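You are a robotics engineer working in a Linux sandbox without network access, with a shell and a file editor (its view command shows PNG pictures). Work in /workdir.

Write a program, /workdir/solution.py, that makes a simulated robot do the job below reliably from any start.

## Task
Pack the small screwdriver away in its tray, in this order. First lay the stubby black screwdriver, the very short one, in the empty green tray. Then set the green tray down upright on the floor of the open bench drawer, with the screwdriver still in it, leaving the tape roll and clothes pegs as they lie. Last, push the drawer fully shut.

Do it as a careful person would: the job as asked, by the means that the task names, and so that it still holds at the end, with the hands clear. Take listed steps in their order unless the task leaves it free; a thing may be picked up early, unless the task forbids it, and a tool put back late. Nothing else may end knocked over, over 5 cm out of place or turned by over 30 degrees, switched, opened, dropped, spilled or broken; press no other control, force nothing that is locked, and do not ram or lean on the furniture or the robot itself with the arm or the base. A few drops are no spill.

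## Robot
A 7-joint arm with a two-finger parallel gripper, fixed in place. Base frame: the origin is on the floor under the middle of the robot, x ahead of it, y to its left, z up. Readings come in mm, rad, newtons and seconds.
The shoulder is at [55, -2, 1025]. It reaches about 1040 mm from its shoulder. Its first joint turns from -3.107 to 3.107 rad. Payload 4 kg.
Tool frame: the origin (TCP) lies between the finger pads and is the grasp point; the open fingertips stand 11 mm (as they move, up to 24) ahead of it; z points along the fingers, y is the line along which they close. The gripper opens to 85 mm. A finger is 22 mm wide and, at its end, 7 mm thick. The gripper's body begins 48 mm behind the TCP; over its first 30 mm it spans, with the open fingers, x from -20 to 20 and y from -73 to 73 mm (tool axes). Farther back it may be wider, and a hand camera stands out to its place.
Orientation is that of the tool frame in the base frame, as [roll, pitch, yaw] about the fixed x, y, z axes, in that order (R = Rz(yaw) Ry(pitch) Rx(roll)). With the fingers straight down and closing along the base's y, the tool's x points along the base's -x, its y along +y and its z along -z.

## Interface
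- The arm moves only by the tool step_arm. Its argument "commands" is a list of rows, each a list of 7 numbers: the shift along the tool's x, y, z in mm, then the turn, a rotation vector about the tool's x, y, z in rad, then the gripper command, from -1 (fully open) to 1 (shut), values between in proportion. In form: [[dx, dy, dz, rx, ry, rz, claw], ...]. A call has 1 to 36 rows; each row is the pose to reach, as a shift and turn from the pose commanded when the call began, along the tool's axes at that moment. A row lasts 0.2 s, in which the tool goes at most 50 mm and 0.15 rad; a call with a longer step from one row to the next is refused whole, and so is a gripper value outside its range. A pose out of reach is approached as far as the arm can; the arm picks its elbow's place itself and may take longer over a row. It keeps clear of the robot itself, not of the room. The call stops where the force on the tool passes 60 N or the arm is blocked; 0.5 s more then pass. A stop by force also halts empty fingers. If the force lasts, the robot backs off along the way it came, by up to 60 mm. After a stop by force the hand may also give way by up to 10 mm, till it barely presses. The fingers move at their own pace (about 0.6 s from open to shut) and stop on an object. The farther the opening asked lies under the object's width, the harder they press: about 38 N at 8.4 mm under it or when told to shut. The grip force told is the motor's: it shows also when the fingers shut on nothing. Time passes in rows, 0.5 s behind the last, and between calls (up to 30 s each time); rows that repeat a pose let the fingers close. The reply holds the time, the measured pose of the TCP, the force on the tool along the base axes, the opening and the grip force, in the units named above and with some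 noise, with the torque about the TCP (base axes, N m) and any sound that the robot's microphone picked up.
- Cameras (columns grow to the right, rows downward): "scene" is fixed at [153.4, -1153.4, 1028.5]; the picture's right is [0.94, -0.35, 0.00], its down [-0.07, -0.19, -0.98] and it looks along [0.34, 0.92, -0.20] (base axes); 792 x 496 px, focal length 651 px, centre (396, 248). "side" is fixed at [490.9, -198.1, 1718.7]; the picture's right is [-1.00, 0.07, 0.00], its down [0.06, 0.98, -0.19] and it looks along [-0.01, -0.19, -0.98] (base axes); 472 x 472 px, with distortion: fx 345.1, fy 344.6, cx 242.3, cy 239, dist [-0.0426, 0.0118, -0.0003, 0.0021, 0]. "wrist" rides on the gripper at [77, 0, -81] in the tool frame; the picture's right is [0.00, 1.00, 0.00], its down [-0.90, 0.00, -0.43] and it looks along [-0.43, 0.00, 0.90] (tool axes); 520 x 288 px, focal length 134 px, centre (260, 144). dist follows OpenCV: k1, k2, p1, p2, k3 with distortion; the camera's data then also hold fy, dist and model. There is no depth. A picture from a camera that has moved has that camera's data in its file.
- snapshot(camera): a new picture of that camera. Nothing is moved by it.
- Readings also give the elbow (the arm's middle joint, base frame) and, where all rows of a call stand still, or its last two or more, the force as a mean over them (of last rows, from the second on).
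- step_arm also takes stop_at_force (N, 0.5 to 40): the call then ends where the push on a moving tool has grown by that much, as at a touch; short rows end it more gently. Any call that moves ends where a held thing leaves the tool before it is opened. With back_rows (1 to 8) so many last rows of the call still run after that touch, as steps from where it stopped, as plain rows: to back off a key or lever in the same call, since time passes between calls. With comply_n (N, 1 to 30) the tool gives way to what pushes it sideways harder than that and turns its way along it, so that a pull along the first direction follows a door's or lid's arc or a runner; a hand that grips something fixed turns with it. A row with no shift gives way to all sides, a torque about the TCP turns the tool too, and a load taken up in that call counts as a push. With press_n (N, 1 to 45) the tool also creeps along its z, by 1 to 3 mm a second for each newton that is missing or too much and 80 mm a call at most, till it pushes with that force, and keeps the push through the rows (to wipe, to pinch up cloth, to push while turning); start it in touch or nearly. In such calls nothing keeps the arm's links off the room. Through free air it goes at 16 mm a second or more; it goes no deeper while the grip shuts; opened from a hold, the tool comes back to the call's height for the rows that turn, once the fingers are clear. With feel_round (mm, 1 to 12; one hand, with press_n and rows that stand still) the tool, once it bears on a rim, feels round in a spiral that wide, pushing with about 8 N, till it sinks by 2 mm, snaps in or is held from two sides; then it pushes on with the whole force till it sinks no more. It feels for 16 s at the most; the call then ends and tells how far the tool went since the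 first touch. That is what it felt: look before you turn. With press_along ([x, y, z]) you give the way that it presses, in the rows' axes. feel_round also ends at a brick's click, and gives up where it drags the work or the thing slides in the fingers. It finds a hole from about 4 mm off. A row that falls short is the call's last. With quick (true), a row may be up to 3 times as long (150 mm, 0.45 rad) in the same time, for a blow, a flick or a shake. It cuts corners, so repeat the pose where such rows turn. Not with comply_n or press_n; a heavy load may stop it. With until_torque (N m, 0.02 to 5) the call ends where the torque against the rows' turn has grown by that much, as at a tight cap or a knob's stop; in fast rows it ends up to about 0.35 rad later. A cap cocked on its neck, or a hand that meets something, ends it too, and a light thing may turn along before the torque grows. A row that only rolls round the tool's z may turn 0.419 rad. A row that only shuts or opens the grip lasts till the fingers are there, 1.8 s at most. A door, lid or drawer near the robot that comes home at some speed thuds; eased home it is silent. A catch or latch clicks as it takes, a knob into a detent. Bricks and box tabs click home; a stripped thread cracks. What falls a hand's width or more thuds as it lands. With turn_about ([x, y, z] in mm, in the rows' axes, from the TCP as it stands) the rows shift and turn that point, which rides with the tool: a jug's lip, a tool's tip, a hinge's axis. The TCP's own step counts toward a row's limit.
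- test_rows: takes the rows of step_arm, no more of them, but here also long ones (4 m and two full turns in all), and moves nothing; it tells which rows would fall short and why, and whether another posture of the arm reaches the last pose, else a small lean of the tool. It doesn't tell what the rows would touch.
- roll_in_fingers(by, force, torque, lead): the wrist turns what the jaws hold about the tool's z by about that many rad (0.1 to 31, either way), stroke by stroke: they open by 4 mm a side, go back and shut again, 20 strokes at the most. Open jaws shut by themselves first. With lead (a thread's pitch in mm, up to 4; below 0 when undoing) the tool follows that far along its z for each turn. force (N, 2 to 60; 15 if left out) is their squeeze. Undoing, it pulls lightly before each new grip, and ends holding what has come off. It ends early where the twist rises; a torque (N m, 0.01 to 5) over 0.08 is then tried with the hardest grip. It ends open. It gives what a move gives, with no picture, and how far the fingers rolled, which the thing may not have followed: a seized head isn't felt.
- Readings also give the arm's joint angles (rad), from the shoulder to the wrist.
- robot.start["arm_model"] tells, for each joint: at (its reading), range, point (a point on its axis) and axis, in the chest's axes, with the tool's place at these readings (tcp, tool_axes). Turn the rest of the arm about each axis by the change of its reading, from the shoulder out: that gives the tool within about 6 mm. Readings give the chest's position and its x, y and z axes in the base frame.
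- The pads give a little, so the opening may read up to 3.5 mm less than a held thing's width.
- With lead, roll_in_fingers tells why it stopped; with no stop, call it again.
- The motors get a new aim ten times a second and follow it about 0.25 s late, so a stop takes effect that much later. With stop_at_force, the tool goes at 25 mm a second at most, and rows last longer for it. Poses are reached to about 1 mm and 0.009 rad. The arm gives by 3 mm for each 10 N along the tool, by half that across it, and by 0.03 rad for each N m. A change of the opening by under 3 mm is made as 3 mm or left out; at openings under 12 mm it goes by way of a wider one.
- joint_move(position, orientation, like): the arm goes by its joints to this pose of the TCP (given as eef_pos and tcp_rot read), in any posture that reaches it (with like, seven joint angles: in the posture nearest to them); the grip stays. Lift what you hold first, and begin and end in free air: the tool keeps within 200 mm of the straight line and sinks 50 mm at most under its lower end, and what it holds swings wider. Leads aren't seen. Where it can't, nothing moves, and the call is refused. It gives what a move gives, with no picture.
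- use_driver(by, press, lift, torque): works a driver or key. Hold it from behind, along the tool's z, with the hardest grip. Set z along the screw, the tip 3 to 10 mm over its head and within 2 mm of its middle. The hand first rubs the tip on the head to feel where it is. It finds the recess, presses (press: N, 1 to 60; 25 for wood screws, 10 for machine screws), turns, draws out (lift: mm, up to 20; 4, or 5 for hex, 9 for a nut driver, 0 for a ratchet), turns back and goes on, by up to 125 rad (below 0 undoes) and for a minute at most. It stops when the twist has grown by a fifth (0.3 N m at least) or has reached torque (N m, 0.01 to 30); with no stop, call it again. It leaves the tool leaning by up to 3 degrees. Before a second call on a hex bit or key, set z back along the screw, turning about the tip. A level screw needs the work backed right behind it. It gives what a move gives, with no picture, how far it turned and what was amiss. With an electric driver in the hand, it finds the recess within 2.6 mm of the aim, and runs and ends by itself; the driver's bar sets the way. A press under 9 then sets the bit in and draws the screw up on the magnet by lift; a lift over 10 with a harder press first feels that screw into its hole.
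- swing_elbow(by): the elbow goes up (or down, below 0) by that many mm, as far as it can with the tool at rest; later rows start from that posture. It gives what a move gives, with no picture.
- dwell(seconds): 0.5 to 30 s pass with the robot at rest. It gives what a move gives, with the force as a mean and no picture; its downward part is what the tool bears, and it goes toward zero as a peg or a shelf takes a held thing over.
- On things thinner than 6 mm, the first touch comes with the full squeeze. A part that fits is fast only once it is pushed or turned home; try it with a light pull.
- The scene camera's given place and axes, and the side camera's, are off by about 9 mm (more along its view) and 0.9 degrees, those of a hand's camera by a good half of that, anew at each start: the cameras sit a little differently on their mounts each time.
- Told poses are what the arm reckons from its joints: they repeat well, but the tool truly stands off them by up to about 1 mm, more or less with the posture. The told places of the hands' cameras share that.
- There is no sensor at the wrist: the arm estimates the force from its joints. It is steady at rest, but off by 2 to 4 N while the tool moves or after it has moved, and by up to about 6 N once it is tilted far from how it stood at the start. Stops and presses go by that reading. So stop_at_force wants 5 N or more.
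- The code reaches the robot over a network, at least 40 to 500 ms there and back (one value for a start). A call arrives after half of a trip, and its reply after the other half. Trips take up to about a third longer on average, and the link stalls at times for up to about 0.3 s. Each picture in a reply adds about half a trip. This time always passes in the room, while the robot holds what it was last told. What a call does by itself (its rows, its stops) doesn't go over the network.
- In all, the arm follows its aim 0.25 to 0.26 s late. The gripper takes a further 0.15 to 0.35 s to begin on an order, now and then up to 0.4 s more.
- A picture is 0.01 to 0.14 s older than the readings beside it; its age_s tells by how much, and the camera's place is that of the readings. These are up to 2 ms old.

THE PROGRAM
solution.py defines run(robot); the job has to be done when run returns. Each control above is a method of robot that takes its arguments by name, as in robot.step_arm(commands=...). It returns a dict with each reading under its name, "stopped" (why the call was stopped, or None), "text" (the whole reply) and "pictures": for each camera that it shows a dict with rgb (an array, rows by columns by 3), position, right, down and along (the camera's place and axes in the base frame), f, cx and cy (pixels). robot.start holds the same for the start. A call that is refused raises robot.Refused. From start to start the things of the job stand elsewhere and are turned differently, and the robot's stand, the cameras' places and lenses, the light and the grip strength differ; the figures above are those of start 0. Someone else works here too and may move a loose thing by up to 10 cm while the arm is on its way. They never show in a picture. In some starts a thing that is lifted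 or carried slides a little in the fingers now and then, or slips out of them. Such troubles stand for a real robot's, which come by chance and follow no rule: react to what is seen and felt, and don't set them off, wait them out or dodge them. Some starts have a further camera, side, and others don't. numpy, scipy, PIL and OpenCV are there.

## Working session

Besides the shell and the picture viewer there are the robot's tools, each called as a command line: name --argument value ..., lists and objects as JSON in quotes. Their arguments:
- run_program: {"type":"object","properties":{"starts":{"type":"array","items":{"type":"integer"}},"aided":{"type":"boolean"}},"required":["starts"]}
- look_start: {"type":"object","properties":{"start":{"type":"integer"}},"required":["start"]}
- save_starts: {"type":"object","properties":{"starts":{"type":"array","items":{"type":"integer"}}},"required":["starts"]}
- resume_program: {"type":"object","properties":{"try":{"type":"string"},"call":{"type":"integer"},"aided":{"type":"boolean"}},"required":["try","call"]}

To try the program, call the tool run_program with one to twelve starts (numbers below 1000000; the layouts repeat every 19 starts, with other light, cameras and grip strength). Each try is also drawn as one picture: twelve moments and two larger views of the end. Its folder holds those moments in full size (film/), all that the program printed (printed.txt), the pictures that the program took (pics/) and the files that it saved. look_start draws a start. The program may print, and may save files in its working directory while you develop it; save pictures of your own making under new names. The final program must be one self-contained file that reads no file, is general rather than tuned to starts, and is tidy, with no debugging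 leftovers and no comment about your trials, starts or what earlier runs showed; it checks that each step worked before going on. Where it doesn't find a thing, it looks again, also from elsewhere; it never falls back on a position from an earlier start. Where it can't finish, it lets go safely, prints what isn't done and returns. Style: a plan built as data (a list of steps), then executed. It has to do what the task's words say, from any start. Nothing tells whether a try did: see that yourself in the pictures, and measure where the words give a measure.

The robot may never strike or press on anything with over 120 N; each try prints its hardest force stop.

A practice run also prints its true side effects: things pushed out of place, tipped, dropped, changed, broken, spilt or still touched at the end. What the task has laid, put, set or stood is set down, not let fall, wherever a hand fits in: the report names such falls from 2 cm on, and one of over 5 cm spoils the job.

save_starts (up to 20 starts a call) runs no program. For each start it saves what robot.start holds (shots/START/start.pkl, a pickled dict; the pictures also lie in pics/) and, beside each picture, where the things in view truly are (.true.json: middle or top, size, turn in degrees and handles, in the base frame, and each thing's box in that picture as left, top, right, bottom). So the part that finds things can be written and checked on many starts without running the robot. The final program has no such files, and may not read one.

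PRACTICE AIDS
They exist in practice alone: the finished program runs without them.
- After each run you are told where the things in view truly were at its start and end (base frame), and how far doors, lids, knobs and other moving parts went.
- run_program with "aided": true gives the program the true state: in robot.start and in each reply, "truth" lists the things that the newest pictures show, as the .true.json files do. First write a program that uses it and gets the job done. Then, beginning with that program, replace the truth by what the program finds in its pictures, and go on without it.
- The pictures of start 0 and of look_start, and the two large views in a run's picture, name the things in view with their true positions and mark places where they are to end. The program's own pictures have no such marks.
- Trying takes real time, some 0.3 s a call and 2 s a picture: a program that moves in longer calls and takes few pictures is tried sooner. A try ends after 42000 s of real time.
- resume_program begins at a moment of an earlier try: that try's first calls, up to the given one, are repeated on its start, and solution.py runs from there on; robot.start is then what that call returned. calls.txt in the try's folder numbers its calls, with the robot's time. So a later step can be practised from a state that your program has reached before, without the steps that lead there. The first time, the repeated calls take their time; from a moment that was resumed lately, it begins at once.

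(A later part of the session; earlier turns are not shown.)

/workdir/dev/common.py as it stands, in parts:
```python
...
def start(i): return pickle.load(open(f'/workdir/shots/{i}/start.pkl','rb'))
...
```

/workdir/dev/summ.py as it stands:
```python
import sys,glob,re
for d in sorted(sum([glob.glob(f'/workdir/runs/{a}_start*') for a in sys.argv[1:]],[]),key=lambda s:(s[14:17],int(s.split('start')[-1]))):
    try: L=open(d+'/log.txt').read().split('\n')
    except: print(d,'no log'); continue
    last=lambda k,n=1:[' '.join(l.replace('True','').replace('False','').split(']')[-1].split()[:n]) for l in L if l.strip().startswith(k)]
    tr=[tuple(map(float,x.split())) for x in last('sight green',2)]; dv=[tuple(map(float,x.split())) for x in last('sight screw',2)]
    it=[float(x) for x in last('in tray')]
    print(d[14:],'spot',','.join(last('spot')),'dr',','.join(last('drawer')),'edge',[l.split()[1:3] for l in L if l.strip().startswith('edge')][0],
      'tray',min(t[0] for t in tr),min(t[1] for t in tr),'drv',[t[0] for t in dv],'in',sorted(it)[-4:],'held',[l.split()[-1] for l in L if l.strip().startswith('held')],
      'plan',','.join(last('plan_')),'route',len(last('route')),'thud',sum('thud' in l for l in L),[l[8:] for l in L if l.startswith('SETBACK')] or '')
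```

```bash
cd /workdir && cat runs/009_start55/log.txt | cut -c1-220; cat runs/009_start55/calls.txt | cut -c1-200; python3 dev/summ.py 009
```

```text
STEP find the open drawer cpu 0.3
     t3.8 n23 at [ 458.4  -19.9 1027.1] err [-0.9  0.9 -0.2] F [1.1, -1.6, 0.3] w 85.2 q [ 2.4 -1.1  1.2  1.6  1.   2.   3.1]   
SETBACK Refused('row 1 steps farther than a row can; nothing moved')
  > regroup
  > let_go
     t4.7 n1 at [ 458.   -19.2 1031.2] err [-0.4  0.7 -5.9] F [1.6, -1.3, -0.8] w 85.2 q [ 2.4 -1.1  1.2  1.6  1.   2.1  3.1]   
STEP find the open drawer cpu 0.3
     t6.1 n23 at [ 456.8  -17.7 1030. ] err [-2.4  3.   2.5] F [1.6, -1.4, 0.2] w 85.2 q [ 2.4 -1.1  1.2  1.6  1.   2.   3.1]   
SETBACK Refused('the rows must be a list of 1 to 36 entries')
  > regroup
  > let_go
     t7.0 n1 at [ 455.3  -17.1 1034.7] err [-1.5  0.6 -5.3] F [1.5, -1.6, -0.2] w 85.2 q [ 2.4 -1.1  1.2  1.6  1.   2.   3.1]   
STEP find the open drawer cpu 0.4
     t8.3 n23 at [ 454.3  -16.5 1033.5] err [-4.8  4.1  5.8] F [0.8, -1.2, 0.4] w 85.2 q [ 2.4 -1.1  1.2  1.6  1.   2.   3.1]   
SETBACK Refused('the rows must be a list of 1 to 36 entries')
  > regroup
  > let_go
     t9.2 n1 at [ 453.5  -15.1 1037.1] err [-0.8  1.4 -6.4] F [1.2, -1.7, -0.2] w 85.2 q [ 2.4 -1.1  1.2  1.6  1.   2.1  3.1]   
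STEP find the open drawer cpu 0.4
     t10.4 n23 at [ 452.1  -14.3 1036.1] err [-6.9  6.2  8.2] F [1.9, -1.4, 0.6] w 85.2 q [ 2.4 -1.1  1.1  1.6  1.   2.   3.1]   
SETBACK Refused('the rows must be a list of 1 to 36 entries')
  > regroup
  > let_go
     t11.4 n1 at [ 451.1  -13.4 1040.5] err [-1.   0.9 -5.6] F [0.7, -1.8, -0.5] w 85.2 q [ 2.4 -1.1  1.1  1.6  1.   2.1  3.1]   
STEP find the open drawer cpu 0.4
     t12.6 n23 at [ 449.7  -12.6 1039.5] err [-9.1  7.8 11.4] F [1.5, -1.9, 0.0] w 85.2 q [ 2.4 -1.1  1.1  1.6  1.   2.   3.1]   
SETBACK Refused('the rows must be a list of 1 to 36 entries')
  > regroup
  > let_go
     t13.5 n1 at [ 448.3  -11.5 1043.8] err [-1.4  1.1 -5.7] F [1.5, -1.4, -0.4] w 85.2 q [ 2.4 -1.1  1.1  1.6  1.   2.1  3.1]   
STEP find the open drawer cpu 0.4
     t14.7 n23 at [ 447.1  -10.  1042.3] err [-11.5  10.2  14. ] F [2.0, -1.5, -0.1] w 85.2 q [ 2.4 -1.1  1.1  1.6  1.   2.   3.1]   
SETBACK Refused('row 1 steps farther than a row can; nothing moved')
  > regroup
  > let_go
     t15.7 n1 at [ 445.6   -9.2 1046.5] err [-1.5  0.8 -5.8] F [1.5, -1.3, 0.0] w 85.2 q [ 2.4 -1.   1.1  1.6  1.   2.1  3.1]   
  > let_go
     t16.5 n1 at [ 445.5   -8.8 1050.9] err [-0.1  0.4 -5.6] F [1.9, -1.0, 0.5] w 85.2 q [ 2.4 -1.   1.1  1.6  1.   2.1  3.1]   
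END cpu 0.4
1 3.8 s step_arm
2 4.7 s step_arm
3 6.1 s step_arm
4 7.0 s step_arm
5 8.3 s step_arm
6 9.2 s step_arm
7 10.4 s step_arm
8 11.4 s step_arm
9 12.6 s step_arm
10 13.5 s step_arm
11 14.7 s step_arm
12 15.7 s step_arm
13 16.5 s step_arm
009_start48 spot 0.79,0.81 dr 0.50 edge ['235.0', '0.61'] tray 0.99 0.69 drv [0.9, 0.76, 0.72] in [0.22, 0.28, 0.78, 0.79] held ['2.1', '1.7'] plan 0.00,0.95,0.62 route 0 thud 0 
009_start50 spot 0.69,0.82 dr 0.52 edge ['235.0', '0.62'] tray 0.99 0.65 drv [0.86, 0.75, 0.71] in [0.27, 0.29, 0.68, 0.71] held ['1.3', '2.6'] plan 0.00,0.75,0.67 route 0 thud 0 
009_start53 spot 0.81,0.76 dr 0.56 edge ['238.0', '0.45'] tray 0.99 0.67 drv [0.9, 0.72, 0.69] in [0.21, 0.25, 0.76, 0.8] held ['1.4', '3.7'] plan 0.00,0.38,0.62 route 0 thud 0 
009_start54 spot 0.86,0.86 dr 0.52 edge ['235.0', '0.75'] tray 0.98 0.62 drv [0.89, 0.74, 0.68, 0.88, 0.81, 0.76] in [0.24, 0.24, 0.75, 0.8] held ['1.7', '1.4'] plan 0.53,0.54,1.00,0.62 route 0 thud 1 ["Setback('a move ended early (stopped in row 6: the held thing left the tool; the commanded pose is now the measured one)')"]Traceback (most recent call last):
  File "/workdir/dev/summ.py", line 8, in <module>
    print(d[14:],'spot',','.join(last('spot')),'dr',','.join(last('drawer')),'edge',[l.split()[1:3] for l in L if l.strip().startswith('edge')][0],
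                                                                                    ~~~~~~~~~~~~~~~~~~~~~~~~~~~~~~~~~~~~~~~~~~~~~~~~~~~~~~~~~~~^^^
IndexError: list index out of range
```

View /workdir/runs/009_start55/film.png

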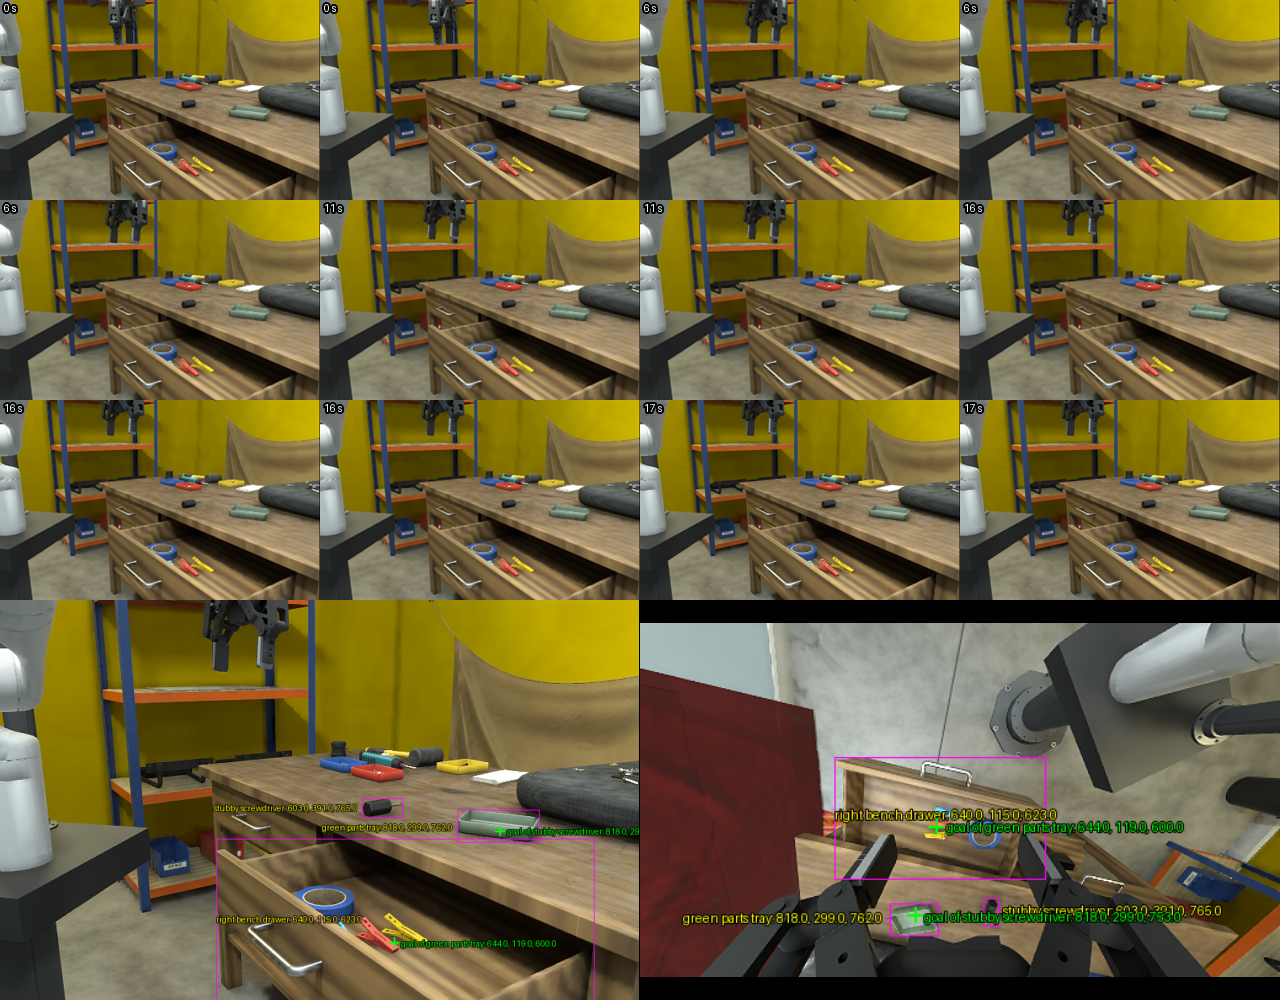

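```bash
cd /workdir && python3 - <<'E'
import pickle,numpy as np
np.set_printoptions(precision=2,suppress=True,linewidth=200)
for s in range(38):
    st=pickle.load(open(f'shots/{s}/start.pkl','rb'))
    print(s,np.array(st['eef_pos']),np.array(st['tcp_rot']),np.array(st['joint angles']),np.array(st['elbow']))
print(st['arm_model'])
print(st['text'])
E
```

```text
0 [ 218.1 -405.  1054.4] [3.14 0.   3.14] [-1.2   0.3   0.01  1.47 -0.    1.37 -1.94] [ 101.  -119.2 1425.9]
1 [ 475.7  262.1 1001.1] [-3.14  0.    3.14] [ 0.35  0.5  -0.35  1.38  0.17  1.29  2.44] [ 249.1   62.1 1396. ]
2 [319.6 344.3 978.5] [-3.14 -0.    3.14] [ 0.89  0.36 -0.05  1.65  0.02  1.14  2.2 ] [ 157.1  110.1 1419. ]
3 [428.2 136.7 973.9] [ 3.14 -0.    3.14] [-0.28  0.41 -0.87  1.76  0.34  1.14  2.44] [ 213.1  -52.  1412.9]
4 [237.7 453.8 988. ] [-3.14  0.   -3.14] [ 1.21  0.47  0.02  1.44 -0.01  1.24  1.96] [ 133.   176.  1399.8]
5 [ 457.6   41.  1050.1] [-3.14  0.    3.14] [-0.66  0.42 -1.1   1.56  0.38  1.4   2.66] [ 186.1 -107.9 1411.9]
6 [ 176.5  424.7 1059.4] [3.14 0.   3.14] [ 1.22  0.32 -0.11  1.43  0.04  1.39  1.81] [ 110.   122.1 1423.9]
7 [ 131.2  462.1 1023.2] [ 3.14  0.   -3.14] [ 1.37  0.4  -0.07  1.43  0.03  1.31  1.7 ] [  98.   158.9 1413. ]
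8 [ 486.6 -241.8 1027.3] [-3.14  0.    3.14] [-0.14  0.49  0.62  1.35 -0.28  1.39 -2.39] [ 256.9  -34.9 1394.9]
9 [164.3 430.3 984.3] [ 3.14  0.   -3.14] [1.33 0.37 0.01 1.6  0.   1.17 1.81] [ 101.  147. 1417.]
10 [ 506.1 -189.4 1030. ] [-3.14  0.   -3.14] [ 0.04  0.49  0.72  1.37 -0.32  1.4  -2.46] [ 260.9    1.1 1394.9]
11 [ 351.5 -317.4 1029.7] [3.14 0.   3.14] [-0.83  0.31  0.01  1.54 -0.    1.29 -2.31] [ 143.1  -98.  1425. ]
12 [350.9 241.1 985.9] [3.14 0.   3.14] [ 0.48  0.24 -0.26  1.79  0.07  1.11  2.38] [ 151.    41.1 1433.8]
13 [ -77.1  453.  1007.2] [-3.14  0.    3.14] [ 1.64  0.45 -0.34  1.44  0.15  1.28  1.15] [  52.9  181.1 1404.9]
14 [ 522.2  -15.8 1026.4] [ 3.14  0.   -3.14] [-0.69  0.66 -1.21  1.42  0.61  1.48  2.65] [ 247.8 -169.1 1360.9]
15 [537.6 -77.9 989.3] [-3.14  0.   -3.14] [ 0.29  0.52  0.73  1.46 -0.35  1.29 -2.66] [ 266.1   54.1 1387.2]
16 [ 251.1 -385.2 1040.6] [3.14 0.   3.14] [-1.11  0.3   0.    1.51  0.    1.32 -2.03] [ 111.1 -113.9 1427.2]
17 [392.7 376.2 975.1] [ 3.14  0.   -3.14] [ 0.84  0.51 -0.01  1.41  0.    1.22  2.3 ] [ 202.   150.  1392.1]
18 [ 301.5  347.  1050. ] [-3.14  0.   -3.14] [ 0.94  0.28 -0.03  1.51  0.01  1.35  2.17] [ 133.   91. 1429.]
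19 [  80.5 -442.8 1006.6] [-3.14  0.   -3.14] [-1.52  0.35  0.01  1.55 -0.    1.24 -1.61] [  61.8 -146.  1419. ]
20 [ 113.8  463.3 1023.7] [ 3.14  0.   -3.14] [ 1.41  0.4  -0.07  1.43  0.03  1.31  1.67] [  92.4  159.  1413. ]
21 [ 495.3 -170.8 1064. ] [-3.14  0.   -3.14] [ 0.09  0.43  0.74  1.35 -0.29  1.48 -2.5 ] [ 239.1    9.9 1405. ]
22 [ 542.8  -31.6 1000.5] [-3.14  0.   -3.14] [ 0.41  0.52  0.77  1.44 -0.36  1.32 -2.76] [ 258.   78. 1388.]
23 [310.8 419.7 979.1] [-3.14 -0.   -3.14] [ 1.02  0.48 -0.02  1.44  0.01  1.22  2.11] [ 167.1  163.  1398.1]
24 [556.5 -61.8 965. ] [ 3.14  0.   -3.14] [ 0.55  0.83  1.35  1.46 -0.8   1.49 -2.36] [ 332.  156. 1306.]
25 [543.  -19.  965.4] [3.14 0.   3.14] [-0.63  0.72 -1.07  1.47  0.64  1.33  2.65] [ 275. -167. 1346.]
26 [396.  355.7 982.8] [-3.14  0.   -3.14] [ 0.73  0.48 -0.14  1.43  0.07  1.23  2.27] [ 210.   126.  1396.9]
27 [ 297.3  333.3 1001.2] [ 3.14 -0.   -3.14] [ 0.95  0.28  0.    1.67 -0.    1.19  2.2 ] [ 133.1   92.2 1429. ]
28 [393.6 382.5 966.5] [-3.14  0.    3.14] [ 0.78  0.54 -0.12  1.4   0.07  1.21  2.24] [ 217.1  147.  1386. ]
29 [ 497.3 -218.3  978.2] [ 3.14  0.   -3.14] [-0.09  0.52  0.6   1.46 -0.3   1.25 -2.42] [ 269.9  -26.  1388.1]
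30 [ 521.  -144.8  968.1] [ 3.14  0.   -3.14] [ 0.18  0.55  0.78  1.51 -0.4   1.24 -2.48] [ 281.9   32.8 1381.2]
31 [447.3 114.6 969. ] [ 3.14 -0.    3.14] [-0.38  0.47 -0.95  1.73  0.41  1.16  2.44] [ 230.   -76.1 1402. ]
32 [  92.3  450.4 1036.7] [ 3.14  0.   -3.14] [ 1.47  0.36 -0.04  1.45  0.02  1.34  1.63] [  81.   145.1 1418.9]
33 [328.8 321.7 990.5] [ 3.14 -0.    3.14] [ 0.87  0.32  0.    1.66 -0.    1.16  2.27] [ 148.1   97.  1425.2]
34 [ 242.3  341.9 1009. ] [ 3.14  0.   -3.14] [ 1.02  0.23 -0.07  1.72  0.02  1.19  2.05] [ 115.    78.8 1435. ]
35 [ 494.2 -165.8 1034.9] [-3.14  0.   -3.14] [ 0.12  0.44  0.76  1.43 -0.3   1.39 -2.5 ] [ 243.9   15.  1403.2]
36 [ 439.6   88.7 1065.6] [-3.14  0.   -3.14] [-0.62  0.45 -1.28  1.55  0.43  1.46  2.47] [ 199.  -112.  1406.2]
37 [ 485.6  244.  1023. ] [ 3.14  0.   -3.14] [ 0.24  0.5  -0.45  1.33  0.21  1.36  2.45] [ 253.1   42.  1396.1]
{'at': [0.24312, 0.49515, -0.45379, 1.33204, 0.21433, 1.36205, 2.44782], 'range': [[-3.05433, 3.05433], [-2.19911, 2.19911], [-3.05433, 3.05433], [0.03491, 2.53073], [-3.05433, 3.05433], [-2.04204, 2.04204], [-3.05433, 3.05433]], 'point': [[60.0, 0.0, -128.4], [61.3, -5.2, 0.0], [159.9, 12.7, 185.1], [253.1, 41.7, 371.5], [406.2, 177.0, 329.8], [485.7, 243.4, 307.8], [485.7, 243.6, 140.4]], 'axis': [[0.0, 0.0, 1.0], [-0.2408, 0.9706, 0.0], [-0.4612, -0.1144, -0.8799], [-0.5908, 0.7795, 0.2083], [-0.7523, -0.6255, 0.2069], [-0.6393, 0.769, 0.0002], [-0.0001, -0.0004, 1.0]], 'slides': [False, False, False, False, False, False, False], 'tcp': [485.7, 243.7, -1.7], 'tool_axes': [[-1.0, 0.0002, -0.0001], [0.0002, 1.0, 0.0004], [0.0001, 0.0004, -1.0]]}
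clock: 0.0
eef_pos: [485.6, 244.0, 1023.0]
tcp_rot: [3.141, 0.0, -3.142]
wrist_force: [0.0, 0.0, 0.0]
moment: [0.0, 0.0, 0.0]
width: 85.2
grasp_force: 0.1
joint angles: [0.243, 0.496, -0.454, 1.332, 0.215, 1.361, 2.447]
elbow: [253.1, 42.0, 1396.1]
chest position: [0.1, -0.1, 1025.0]
chest axes: [[1.0, 0.0004, 0.0], [-0.0004, 1.0, 0.0], [0.0, 0.0, 1.0]]
```

save_starts --starts '[55]'

```text
shots/55: start.pkl, pics/000_scene.true.json, pics/000_wrist.true.json, pics/000_side.true.json
```

```bash
cd /workdir && python3 - <<'E'
import pickle,numpy as np
st=pickle.load(open(f'shots/55/start.pkl','rb'))
print(st['arm_model'])
print(st['text'])
print(st.keys())
E
ls dev
```

```text
{'at': [2.18934, -0.88418, 1.34111, 1.66784, 0.8601, 1.68529, 2.30139], 'range': [[-3.05433, 3.05433], [-2.19911, 2.19911], [-3.05433, 3.05433], [0.03491, 2.53073], [-3.05433, 3.05433], [-2.04204, 2.04204], [-3.05433, 3.05433]], 'point': [[60.0, 0.0, -128.4], [64.4, 3.1, 0.0], [163.9, -125.8, 133.4], [254.8, -256.0, 271.5], [389.5, -99.4, 300.0], [459.6, -20.9, 312.1], [459.4, -20.8, 144.6]], 'axis': [[0.0, 0.0, 1.0], [-0.8148, -0.5798, 0.0], [-0.4484, 0.6302, -0.6339], [-0.5434, 0.3709, 0.7531], [-0.6629, -0.74, -0.1138], [-0.7449, 0.6672, 0.0002], [0.0005, 0.0001, 1.0]], 'slides': [False, False, False, False, False, False, False], 'tcp': [459.3, -20.8, 2.6], 'tool_axes': [[-1.0, -0.0001, 0.0005], [-0.0001, 1.0, -0.0001], [-0.0005, -0.0001, -1.0]]}
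clock: 0.0
eef_pos: [459.3, -20.8, 1027.3]
tcp_rot: [3.142, 0.0, -3.142]
wrist_force: [0.0, 0.0, 0.0]
moment: [0.0, 0.0, 0.0]
width: 85.2
grasp_force: 0.1
joint angles: [2.189, -0.885, 1.34, 1.669, 0.86, 1.686, 2.302]
elbow: [254.8, -256.0, 1296.0]
chest position: [-0.1, 0.1, 1024.9]
chest axes: [[1.0, 0.0, 0.0], [0.0, 1.0, 0.0], [0.0, 0.0, 1.0]]
dict_keys(['stopped', 'text', 'clock', 'eef_pos', 'tcp_rot', 'wrist_force', 'moment', 'width', 'grasp_force', 'joint angles', 'elbow', 'chest position', 'chest axes', 'pictures', 'arm_model'])
a.png
aided_job.py
alog.py
b.png
common.py
hook.py
inject.py
lib.py
look1.py
mkinject.py
mont.py
plantest.py
plantest2.py
scene0.png
scene1.png
scene2.png
side0.png
side1.png
summ.py
t_col.py
t_dims.py
t_drawer.py
t_fit.py
t_hand.py
t_handle.py
t_held.py
t_mount.py
t_pole.py
t_search.py
t_shift.py
t_spot2.py
t_spotfail.py
t_trayhull.py
t_true.py
tri.py
truemount.pkl
wire.py
wrist.png
```

```bash
cd /workdir && cat > dev/fk.py <<'E'
import pickle,numpy as np
from scipy.spatial.transform import Rotation
np.set_printoptions(precision=2,suppress=True,linewidth=200)
def fk(model,q):
    T=np.eye(4); pts=[]
    for at,p,a,v in zip(model['at'],model['point'],model['axis'],q):
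        pts.append(T[:3,:3]@p+T[:3,3])
        R=Rotation.from_rotvec(np.array(a)*(v-at)).as_matrix(); S=np.eye(4); S[:3,:3]=R; S[:3,3]=p-R@p; T=T@S
    H=np.eye(4); H[:3,:3]=np.array(model['tool_axes']).T; H[:3,3]=model['tcp']
    return T@H,np.array(pts)
if __name__=='__main__':
    st=pickle.load(open('shots/55/start.pkl','rb')); m=st['arm_model']
    q0=np.array(st['joint angles']); q1=np.array([-0.05,0.2,0,1.6,0,1.35,0])
    for s in np.linspace(0,1,11):
        H,p=fk(m,q0+(q1-q0)*s); print(round(s,1),H[:3,3],'z',H[:3,2],'elbow',p[3],'wrist',p[5])
E
python3 dev/fk.py; for s in 008_start29 008_start31 007_start41 007_start43 009_start48; do echo $s; grep -m4 ' at \[' runs/$s/log.txt | cut -c1-170; done
```

```text
0.0 [458.82 -20.8    2.42] z [-0. -0. -1.] elbow [ 254.84 -256.25  271.24] wrist [459.35 -20.92 311.92]
0.1 [441.21 -46.27  58.76] z [ 0.11  0.03 -0.99] elbow [ 180.39 -264.72  304.31] wrist [408.25 -57.12 366.31]
0.2 [419.05 -59.28 106.27] z [ 0.2   0.03 -0.98] elbow [ 112.02 -251.09  333.77] wrist [356.54 -68.4  409.25]
0.3 [398.19 -59.59 141.94] z [ 0.27 -0.01 -0.96] elbow [  56.25 -219.12  359.32] wrist [314.11 -58.19 439.79]
0.4 [383.76 -49.87 163.62] z [ 0.31 -0.05 -0.95] elbow [  17.95 -174.44  380.68] wrist [288.22 -33.35 457.54]
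0.5 [378.85 -34.82 170.31] z [ 0.31 -0.1  -0.94] elbow [  -0.2  -123.92  397.65] wrist [282.55  -2.73 462.69]
0.6 [383.81 -19.75 162.28] z [ 0.28 -0.14 -0.95] elbow [  2.08 -74.82 410.05] wrist [296.84  24.53 455.99]
0.7 [396.55  -9.12 141.11] z [ 0.22 -0.16 -0.96] elbow [ 22.63 -34.03 417.76] wrist [327.37  40.55 438.66]
0.8 [413.5   -5.4  109.62] z [ 0.15 -0.15 -0.98] elbow [ 57.15  -7.3  420.72] wrist [367.9   39.88 412.38]
0.9 [431.04  -8.85  71.59] z [ 0.06 -0.09 -0.99] elbow [ 99.66   1.43 418.91] wrist [411.    20.05 379.09]
1.0 [446.77 -18.07  31.46] z [-0.01  0.   -1.  ] elbow [143.24  -9.57 412.36] wrist [449.32 -18.38 340.95]
008_start29
     t5.0 n22 at [ 496.6 -218.4  978.3] err [-0.7 -0.1  0.1] F [-1.8, -2.6, 0.6] w 85.1 q [-0.1  0.4  0.3  1.7  0.2  0.9 -1. ]   
     t8.1 n12 at [ 497.9 -218.5  977.9] err [ 0.6 -0.2 -0.3] F [-1.8, -3.3, -0.5] w 85.1 q [-0.5  0.2 -0.   1.9  0.   0.5 -0. ]   
     t12.8 n19 at [571.  -67.5 974.5] err [-0.   0.2  0.5] F [-0.3, -2.4, 1.4] w 85.1 q [-0.8  0.6 -0.6  1.6 -0.1  1.   1.3]   
     t16.0 n10 at [680.7 168.2 983.4] err [-0.7  0.1 -0.6] F [-0.3, -2.2, 2.4] w 85.1 q [-0.1  0.6 -0.4  1.3 -0.   0.9  0.6]   
008_start31
     t5.2 n23 at [447.4 114.2 969. ] err [ 0.1 -0.4  0. ] F [-1.8, 0.0, 1.1] w 85.3 q [-0.4  0.3 -0.6  1.9 -0.2  0.8  1.1]   
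     t8.7 n14 at [447.3 115.5 968.9] err [ 0.   0.9 -0.1] F [-0.1, -0.7, 2.0] w 85.3 q [-0.1  0.1 -0.4  2.2  0.1  0.5 -0.1]   
     t11.6 n7 at [469.1  -3.5 973.4] err [-0.2 -1.  -0.6] F [0.3, 1.0, 0.8] w 85.3 q [-0.9  0.3 -0.8  2.  -0.3  0.7  1.2]   
     t14.6 n9 at [571.5 208.1 984. ] err [-0.2  0.7  0. ] F [0.6, -0.9, 1.9] w 85.3 q [-0.1  0.4 -0.5  1.7  0.   0.7  0.4]   
007_start41
     t5.2 n23 at [504.2 203.2 981.7] err [0.1 0.  0.5] F [0.7, -0.6, 1.0] w 85.3 q [ 0.   0.4 -0.3  1.7 -0.2  0.9  0.9]   
     t8.3 n12 at [504.3 202.2 980.9] err [ 0.2 -1.  -0.3] F [0.9, -1.3, 0.2] w 85.3 q [ 0.4  0.2 -0.1  1.9  0.   0.5 -0. ]   
     t11.1 n9 at [614.5   9.4 974.9] err [-0.9 -0.   0.9] F [-0.3, -1.1, 1.5] w 85.3 q [-0.4  0.5 -0.4  1.6 -0.2  0.8  1. ]   
     t14.0 n9 at [713.3 208.1 983.9] err [-0.5  0.5 -0.1] F [0.1, 0.0, 1.6] w 85.3 q [ 0.1  0.7 -0.2  1.1 -0.1  0.9  0.6]   
007_start43
     t5.2 n23 at [524.9 -91.8 979. ] err [-0.1 -0.  -0.4] F [0.5, 0.8, 1.2] w 85.3 q [ 0.3  0.4  0.4  1.7  0.1  1.  -1.2]   
     t8.9 n15 at [525.2 -92.1 980.2] err [ 0.2 -0.3  0.8] F [-0.4, 1.6, 2.4] w 85.3 q [-0.1  0.2  0.1  2.  -0.   0.5  0. ]   
     t12.5 n12 at [541.3   4.4 973.9] err [-0.8 -0.4 -0.1] F [-1.9, 0.4, 1.4] w 85.3 q [-0.4  0.3 -0.3  1.8 -0.4  0.7  1.1]   
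     t15.7 n9 at [643.7 207.4 984.2] err [0.1 1.  0.2] F [-1.2, 2.0, 1.9] w 85.3 q [ 0.1  0.5 -0.2  1.4 -0.2  0.8  0.6]   
009_start48
     t5.3 n23 at [543.6   0.5 971.4] err [-0.  -0.3  0.3] F [-0.6, -1.0, -2.7] w 85.1 q [-0.6  0.5 -0.7  1.6  0.1  1.1  1.2]   
     t9.4 n17 at [543.8   0.9 970.8] err [ 0.2  0.1 -0.3] F [-1.0, -0.3, -1.2] w 85.1 q [-0.2  0.2 -0.3  2.   0.1  0.5 -0.1]   
     t12.9 n11 at [570.9 -28.2 973.7] err [-0.3 -0.2 -0.3] F [-1.3, -1.1, -1.6] w 85.1 q [-0.8  0.5 -0.7  1.7 -0.   0.8  1. ]   
     t16.2 n9 at [676.  169.1 984.3] err [-0.6  0.9  0.3] F [-2.0, -0.5, -2.1] w 85.1 q [-0.2  0.7 -0.5  1.3  0.1  0.9  0.5]   
```

save_starts --starts '[1000,1001,1002,1003,1004,1005,1006,1007,1008,1009,1010,1011,1012,1013,1014,1015,1016,1017,1018,1019]'

```text
shots/1000: start.pkl, pics/000_scene.true.json, pics/000_wrist.true.json, pics/000_side.true.json
shots/1001: start.pkl, pics/000_scene.true.json, pics/000_wrist.true.json, pics/000_side.true.json
shots/1002: start.pkl, pics/000_scene.true.json, pics/000_wrist.true.json, pics/000_side.true.json
shots/1003: start.pkl, pics/000_scene.true.json, pics/000_wrist.true.json, pics/000_side.true.json
shots/1004: start.pkl, pics/000_scene.true.json, pics/000_wrist.true.json, pics/000_side.true.json
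shots/1005: start.pkl, pics/000_scene.true.json, pics/000_wrist.true.json, pics/000_side.true.json
shots/1006: start.pkl, pics/000_scene.true.json, pics/000_wrist.true.json, pics/000_side.true.json
shots/1007: start.pkl, pics/000_scene.true.json, pics/000_wrist.true.json, pics/000_side.true.json
shots/1008: start.pkl, pics/000_scene.true.json, pics/000_wrist.true.json, pics/000_side.true.json
shots/1009: start.pkl, pics/000_scene.true.json, pics/000_wrist.true.json, pics/000_side.true.json
shots/1010: start.pkl, pics/000_scene.true.json, pics/000_wrist.true.json, pics/000_side.true.json
shots/1011: start.pkl, pics/000_scene.true.json, pics/000_wrist.true.json, pics/000_side.true.json
shots/1012: start.pkl, pics/000_scene.true.json, pics/000_wrist.true.json, pics/000_side.true.json
shots/1013: start.pkl, pics/000_scene.true.json, pics/000_wrist.true.json, pics/000_side.true.json
shots/1014: start.pkl, pics/000_scene.true.json, pics/000_wrist.true.json, pics/000_side.true.json
shots/1015: start.pkl, pics/000_scene.true.json, pics/000_wrist.true.json, pics/000_side.true.json
shots/1016: start.pkl, pics/000_scene.true.json, pics/000_wrist.true.json, pics/000_side.true.json
shots/1017: start.pkl, pics/000_scene.true.json, pics/000_wrist.true.json, pics/000_side.true.json
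shots/1018: start.pkl, pics/000_scene.true.json, pics/000_wrist.true.json, pics/000_side.true.json
shots/1019: start.pkl, pics/000_scene.true.json, pics/000_wrist.true.json, pics/000_side.true.json
```

save_starts --starts '[1020,1021,1022,1023,1024,1025,1026,1027,1028,1029,1030,1031,1032,1033,1034,1035,1036,1037,1038,1039]'

```text
shots/1020: start.pkl, pics/000_scene.true.json, pics/000_wrist.true.json, pics/000_side.true.json
shots/1021: start.pkl, pics/000_scene.true.json, pics/000_wrist.true.json, pics/000_side.true.json
shots/1022: start.pkl, pics/000_scene.true.json, pics/000_wrist.true.json, pics/000_side.true.json
shots/1023: start.pkl, pics/000_scene.true.json, pics/000_wrist.true.json, pics/000_side.true.json
shots/1024: start.pkl, pics/000_scene.true.json, pics/000_wrist.true.json, pics/000_side.true.json
shots/1025: start.pkl, pics/000_scene.true.json, pics/000_wrist.true.json, pics/000_side.true.json
shots/1026: start.pkl, pics/000_scene.true.json, pics/000_wrist.true.json, pics/000_side.true.json
shots/1027: start.pkl, pics/000_scene.true.json, pics/000_wrist.true.json, pics/000_side.true.json
shots/1028: start.pkl, pics/000_scene.true.json, pics/000_wrist.true.json, pics/000_side.true.json
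shots/1029: start.pkl, pics/000_scene.true.json, pics/000_wrist.true.json, pics/000_side.true.json
shots/1030: start.pkl, pics/000_scene.true.json, pics/000_wrist.true.json, pics/000_side.true.json
shots/1031: start.pkl, pics/000_scene.true.json, pics/000_wrist.true.json, pics/000_side.true.json
shots/1032: start.pkl, pics/000_scene.true.json, pics/000_wrist.true.json, pics/000_side.true.json
shots/1033: start.pkl, pics/000_scene.true.json, pics/000_wrist.true.json, pics/000_side.true.json
shots/1034: start.pkl, pics/000_scene.true.json, pics/000_wrist.true.json, pics/000_side.true.json
shots/1035: start.pkl, pics/000_scene.true.json, pics/000_wrist.true.json, pics/000_side.true.json
shots/1036: start.pkl, pics/000_scene.true.json, pics/000_wrist.true.json, pics/000_side.true.json
shots/1037: start.pkl, pics/000_scene.true.json, pics/000_wrist.true.json, pics/000_side.true.json
shots/1038: start.pkl, pics/000_scene.true.json, pics/000_wrist.true.json, pics/000_side.true.json
shots/1039: start.pkl, pics/000_scene.true.json, pics/000_wrist.true.json, pics/000_side.true.json
```

save_starts --starts '[1040,1041,1042,1043,1044,1045,1046,1047,1048,1049,1050,1051,1052,1053,1054,1055,1056,1057,1058,1059]'

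```text
shots/1040: start.pkl, pics/000_scene.true.json, pics/000_wrist.true.json, pics/000_side.true.json
shots/1041: start.pkl, pics/000_scene.true.json, pics/000_wrist.true.json, pics/000_side.true.json
shots/1042: start.pkl, pics/000_scene.true.json, pics/000_wrist.true.json, pics/000_side.true.json
shots/1043: start.pkl, pics/000_scene.true.json, pics/000_wrist.true.json, pics/000_side.true.json
shots/1044: start.pkl, pics/000_scene.true.json, pics/000_wrist.true.json, pics/000_side.true.json
shots/1045: start.pkl, pics/000_scene.true.json, pics/000_wrist.true.json, pics/000_side.true.json
shots/1046: start.pkl, pics/000_scene.true.json, pics/000_wrist.true.json, pics/000_side.true.json
shots/1047: start.pkl, pics/000_scene.true.json, pics/000_wrist.true.json, pics/000_side.true.json
shots/1048: start.pkl, pics/000_scene.true.json, pics/000_wrist.true.json, pics/000_side.true.json
shots/1049: start.pkl, pics/000_scene.true.json, pics/000_wrist.true.json, pics/000_side.true.json
shots/1050: start.pkl, pics/000_scene.true.json, pics/000_wrist.true.json, pics/000_side.true.json
shots/1051: start.pkl, pics/000_scene.true.json, pics/000_wrist.true.json, pics/000_side.true.json
shots/1052: start.pkl, pics/000_scene.true.json, pics/000_wrist.true.json, pics/000_side.true.json
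shots/1053: start.pkl, pics/000_scene.true.json, pics/000_wrist.true.json, pics/000_side.true.json
shots/1054: start.pkl, pics/000_scene.true.json, pics/000_wrist.true.json, pics/000_side.true.json
shots/1055: start.pkl, pics/000_scene.true.json, pics/000_wrist.true.json, pics/000_side.true.json
shots/1056: start.pkl, pics/000_scene.true.json, pics/000_wrist.true.json, pics/000_side.true.json
shots/1057: start.pkl, pics/000_scene.true.json, pics/000_wrist.true.json, pics/000_side.true.json
shots/1058: start.pkl, pics/000_scene.true.json, pics/000_wrist.true.json, pics/000_side.true.json
shots/1059: start.pkl, pics/000_scene.true.json, pics/000_wrist.true.json, pics/000_side.true.json
```

```bash
cd /workdir && python3 - <<'E'
import pickle,numpy as np
np.set_printoptions(precision=2,suppress=True,linewidth=200)
for s in range(1000,1060):
    st=pickle.load(open(f'shots/{s}/start.pkl','rb'))
    q=np.array(st['joint angles'])
    print(s,s%19,np.array(st['eef_pos']).round(),q, '<<<' if q[1]<0.1 or abs(q[2])>1.4 else '', list(st['pictures']) if len(st['pictures'])!=3 else '', st['pictures']['wrist']['rgb'].shape[:2], round(st['pictures']['wrist']['f']), st['chest position'][2], [k for k in st['pictures']['wrist'] if k=='dist'] or '')
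E
```

```text
1000 12 [ 446.  111. 1047.] [-0.48  0.43 -1.11  1.56  0.39  1.4   2.47]   (288, 520) 134 1024.8 
1001 13 [  53.  489. 1008.] [ 1.57  0.46 -0.01  1.38  0.01  1.3   1.55]   (288, 520) 134 1024.9 
1002 14 [ 452.   87. 1065.] [-0.61  0.5  -1.3   1.51  0.48  1.49  2.44]   (288, 520) 134 1024.8 
1003 15 [ 294.  410. 1016.] [ 0.99  0.41 -0.09  1.43  0.04  1.3   2.06]   (288, 520) 134 1024.9 
1004 16 [ 249. -386. 1024.] [-1.11  0.31  0.    1.55 -0.    1.27 -2.02]   (288, 520) 134 1024.6 
1005 17 [ 536. -174.  973.] [ 0.08  0.59  0.74  1.41 -0.41  1.29 -2.45]   (288, 520) 134 1024.8 
1006 18 [ 294.  308. 1043.] [ 0.84  0.21 -0.09  1.64  0.02  1.3   2.21]   (288, 520) 134 1024.7 
1007 0 [ 118. -445.  994.] [-1.42  0.38  0.03  1.56 -0.01  1.21 -1.69]   (288, 520) 134 1024.8 
1008 1 [  8. 459. 956.] [ 1.67  0.45 -0.01  1.58  0.01  1.11  1.46]   (288, 520) 134 1024.9 
1009 2 [514. 177. 962.] [-0.05  0.59 -0.7   1.47  0.39  1.22  2.45]   (288, 520) 134 1024.9 
1010 3 [344. 396. 980.] [ 0.93  0.47 -0.03  1.45  0.01  1.21  2.19]   (288, 520) 134 1025.1 
1011 4 [ 509.  176. 1011.] [-0.01  0.51 -0.62  1.39  0.3   1.33  2.52]   (288, 520) 134 1024.6 
1012 5 [ 431.   24. 1058.] [ 2.19 -0.69  1.39  1.67  0.68  1.61  2.32] <<<  (288, 520) 134 1024.9 
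1013 6 [118. 445. 966.] [ 1.37  0.41 -0.1   1.61  0.04  1.12  1.66]   (288, 520) 134 1024.8 
1014 7 [ 462.  152. 1014.] [-0.22  0.45 -0.86  1.56  0.35  1.29  2.46]   (288, 520) 134 1024.9 
1015 8 [ 284.  362. 1001.] [ 1.01  0.32 -0.01  1.62  0.    1.2   2.13]   (288, 520) 134 1024.6 
1016 9 [   4.  460. 1028.] [ 1.66  0.39 -0.04  1.43  0.02  1.32  1.44]   (288, 520) 134 1024.8 
1017 10 [ 459.   12. 1038.] [-0.81  0.82 -1.71  1.59  0.82  1.66  2.27] <<<  (288, 520) 134 1024.5 
1018 11 [ 459.  292. 1029.] [ 0.5   0.47 -0.22  1.31  0.1   1.37  2.43]   (288, 520) 134 1024.9 
1019 12 [ 278.  329. 1020.] [ 0.99  0.24  0.01  1.67 -0.    1.23  2.16]   (288, 520) 134 1024.8 
1020 13 [-56. 456. 988.] [ 1.65  0.45 -0.25  1.49  0.11  1.22  1.23]   (288, 520) 134 1024.8 
1021 14 [543.   6. 980.] [-0.56  0.68 -1.04  1.44  0.59  1.35  2.64]   (288, 520) 134 1024.7 
1022 15 [543.  21. 979.] [-0.54  0.69 -1.06  1.44  0.61  1.36  2.6 ]   (288, 520) 134 1024.9 
1023 16 [ 304. -346. 1059.] [-0.95  0.27  0.02  1.49 -0.01  1.38 -2.18]   (288, 520) 134 1024.8 
1024 17 [ 405.  325. 1031.] [ 0.8   0.41  0.07  1.39 -0.03  1.35  2.42]   (288, 520) 134 1024.9 
1025 18 [ 460.  -19. 1020.] [ 2.16 -0.75  1.5   1.69  0.75  1.54  2.42] <<<  (288, 520) 134 1024.9 
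1026 0 [ 516. -172. 1012.] [ 0.06  0.5   0.69  1.4  -0.32  1.35 -2.51]   (288, 520) 134 1024.8 
1027 1 [ 44. 434. 961.] [ 1.61  0.38  0.01  1.67 -0.    1.09  1.54]   (288, 520) 134 1024.7 
1028 2 [ 455.   71. 1036.] [-0.56  0.42 -1.06  1.59  0.37  1.35  2.59]   (288, 520) 134 1024.8 
1029 3 [ 474.  266. 1005.] [ 0.38  0.49 -0.31  1.37  0.15  1.3   2.45]   (288, 520) 134 1025.0 
1030 4 [ 237.  394. 1040.] [ 1.13  0.3  -0.01  1.51  0.    1.32  2.  ]   (288, 520) 134 1024.9 
1031 5 [ 494. -228. 1038.] [-0.09  0.48  0.66  1.33 -0.29  1.42 -2.4 ]   (288, 520) 134 1024.8 
1032 6 [543.  17. 984.] [-0.55  0.69 -1.06  1.44  0.6   1.36  2.61]   (288, 520) 134 1024.9 
1033 7 [ 81. 452. 990.] [ 1.45  0.39 -0.1   1.55  0.04  1.2   1.58]   (288, 520) 134 1024.7 
1034 8 [457. 222. 970.] [ 0.15  0.47 -0.54  1.57  0.26  1.17  2.4 ]   (288, 520) 134 1024.8 
1035 9 [ 485.  244. 1043.] [ 0.26  0.48 -0.43  1.28  0.2   1.42  2.46]   (288, 520) 134 1024.8 
1036 10 [ 528. -130.  976.] [ 0.18  0.54  0.74  1.49 -0.37  1.26 -2.54]   (288, 520) 134 1024.7 
1037 11 [ 412. -355.  986.] [-0.66  0.5   0.22  1.4  -0.11  1.25 -2.26]   (288, 520) 134 1024.7 
1038 12 [509.  31. 986.] [-0.56  0.59 -1.02  1.55  0.52  1.3   2.61]   (288, 520) 134 1024.7 
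1039 13 [278. 365. 992.] [ 1.03  0.33 -0.    1.64  0.    1.18  2.11]   (288, 520) 134 1024.7 
1040 14 [ 508. -191. 1008.] [ 0.02  0.51  0.7   1.41 -0.33  1.34 -2.45]   (288, 520) 134 1024.8 
1041 15 [497.   1. 970.] [ 0.82  0.71  1.42  1.68 -0.72  1.39 -2.44] <<<  (288, 520) 134 1024.7 
1042 16 [ 452. -292.  972.] [-0.47  0.49  0.28  1.47 -0.14  1.2  -2.38]   (288, 520) 134 1024.8 
1043 17 [377. 391. 974.] [ 0.89  0.52  0.    1.4  -0.    1.22  2.26]   (288, 520) 134 1024.8 
1044 18 [169. 428. 962.] [ 1.34  0.39  0.03  1.65 -0.01  1.1   1.84]   (288, 520) 134 1024.9 
1045 0 [ 433. -202. 1052.] [-0.07  0.3   0.6   1.52 -0.17  1.37 -2.47]   (288, 520) 134 1024.9 
1046 1 [  24.  459. 1043.] [ 1.63  0.37 -0.02  1.41  0.01  1.36  1.49]   (288, 520) 134 1024.9 
1047 2 [ 466. -113. 1044.] [ 0.19  0.3   0.64  1.55 -0.18  1.34 -2.68]   (288, 520) 134 1024.6 
1048 3 [ 519. -180.  987.] [ 0.05  0.54  0.7   1.44 -0.35  1.3  -2.46]   (288, 520) 134 1024.9 
1049 4 [ 301.  315. 1011.] [ 0.83  0.25 -0.11  1.69  0.03  1.21  2.2 ]   (288, 520) 134 1024.9 
1050 5 [254. 384. 995.] [ 1.1   0.34 -0.    1.62  0.    1.19  2.04]   (288, 520) 134 1025.0 
1051 6 [429. 238. 979.] [ 0.24  0.41 -0.47  1.61  0.2   1.16  2.38]   (288, 520) 134 1024.8 
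1052 7 [ 288.  318. 1051.] [ 0.9   0.21 -0.07  1.61  0.01  1.33  2.18]   (288, 520) 134 1024.8 
1053 8 [ 460.   24. 1055.] [-0.79  0.77 -1.67  1.54  0.77  1.66  2.3 ] <<<  (288, 520) 134 1024.7 
1054 9 [ -23.  452. 1032.] [ 1.63  0.38 -0.17  1.43  0.07  1.33  1.33]   (288, 520) 134 1024.8 
1055 10 [ 457.  -51. 1028.] [ 2.09 -0.82  1.41  1.67  0.81  1.62  2.44] <<<  (288, 520) 134 1025.0 
1056 11 [ 473.  268. 1029.] [ 0.4   0.47 -0.29  1.32  0.13  1.37  2.46]   (288, 520) 134 1024.8 
1057 12 [ 348.  270. 1036.] [ 0.65  0.23 -0.13  1.63  0.03  1.28  2.36]   (288, 520) 134 1024.7 
1058 13 [ 18. 460. 994.] [ 1.65  0.41 -0.02  1.51  0.01  1.22  1.48]   (288, 520) 134 1024.8 
1059 14 [ 543.   11. 1014.] [-0.49  0.6  -0.9   1.37  0.47  1.4   2.73]   (288, 520) 134 1024.9 
```

```bash
cd /workdir && cat > solution.py <<'E'
import numpy as np
def run(robot):
    s=robot.start; p=np.array(s['eef_pos']); b=float(np.arctan2(p[1],p[0]-60))
    print(np.round(s['joint angles'],2))
    try:
        r=robot.joint_move(position=p.tolist(),orientation=[np.pi,0,b],like=[b,0.35,0,1.6,0,1.2,0])
        print(r['text'])
    except robot.Refused as e:
        print('REFUSED',e)
E
```

```text
(no output)
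```

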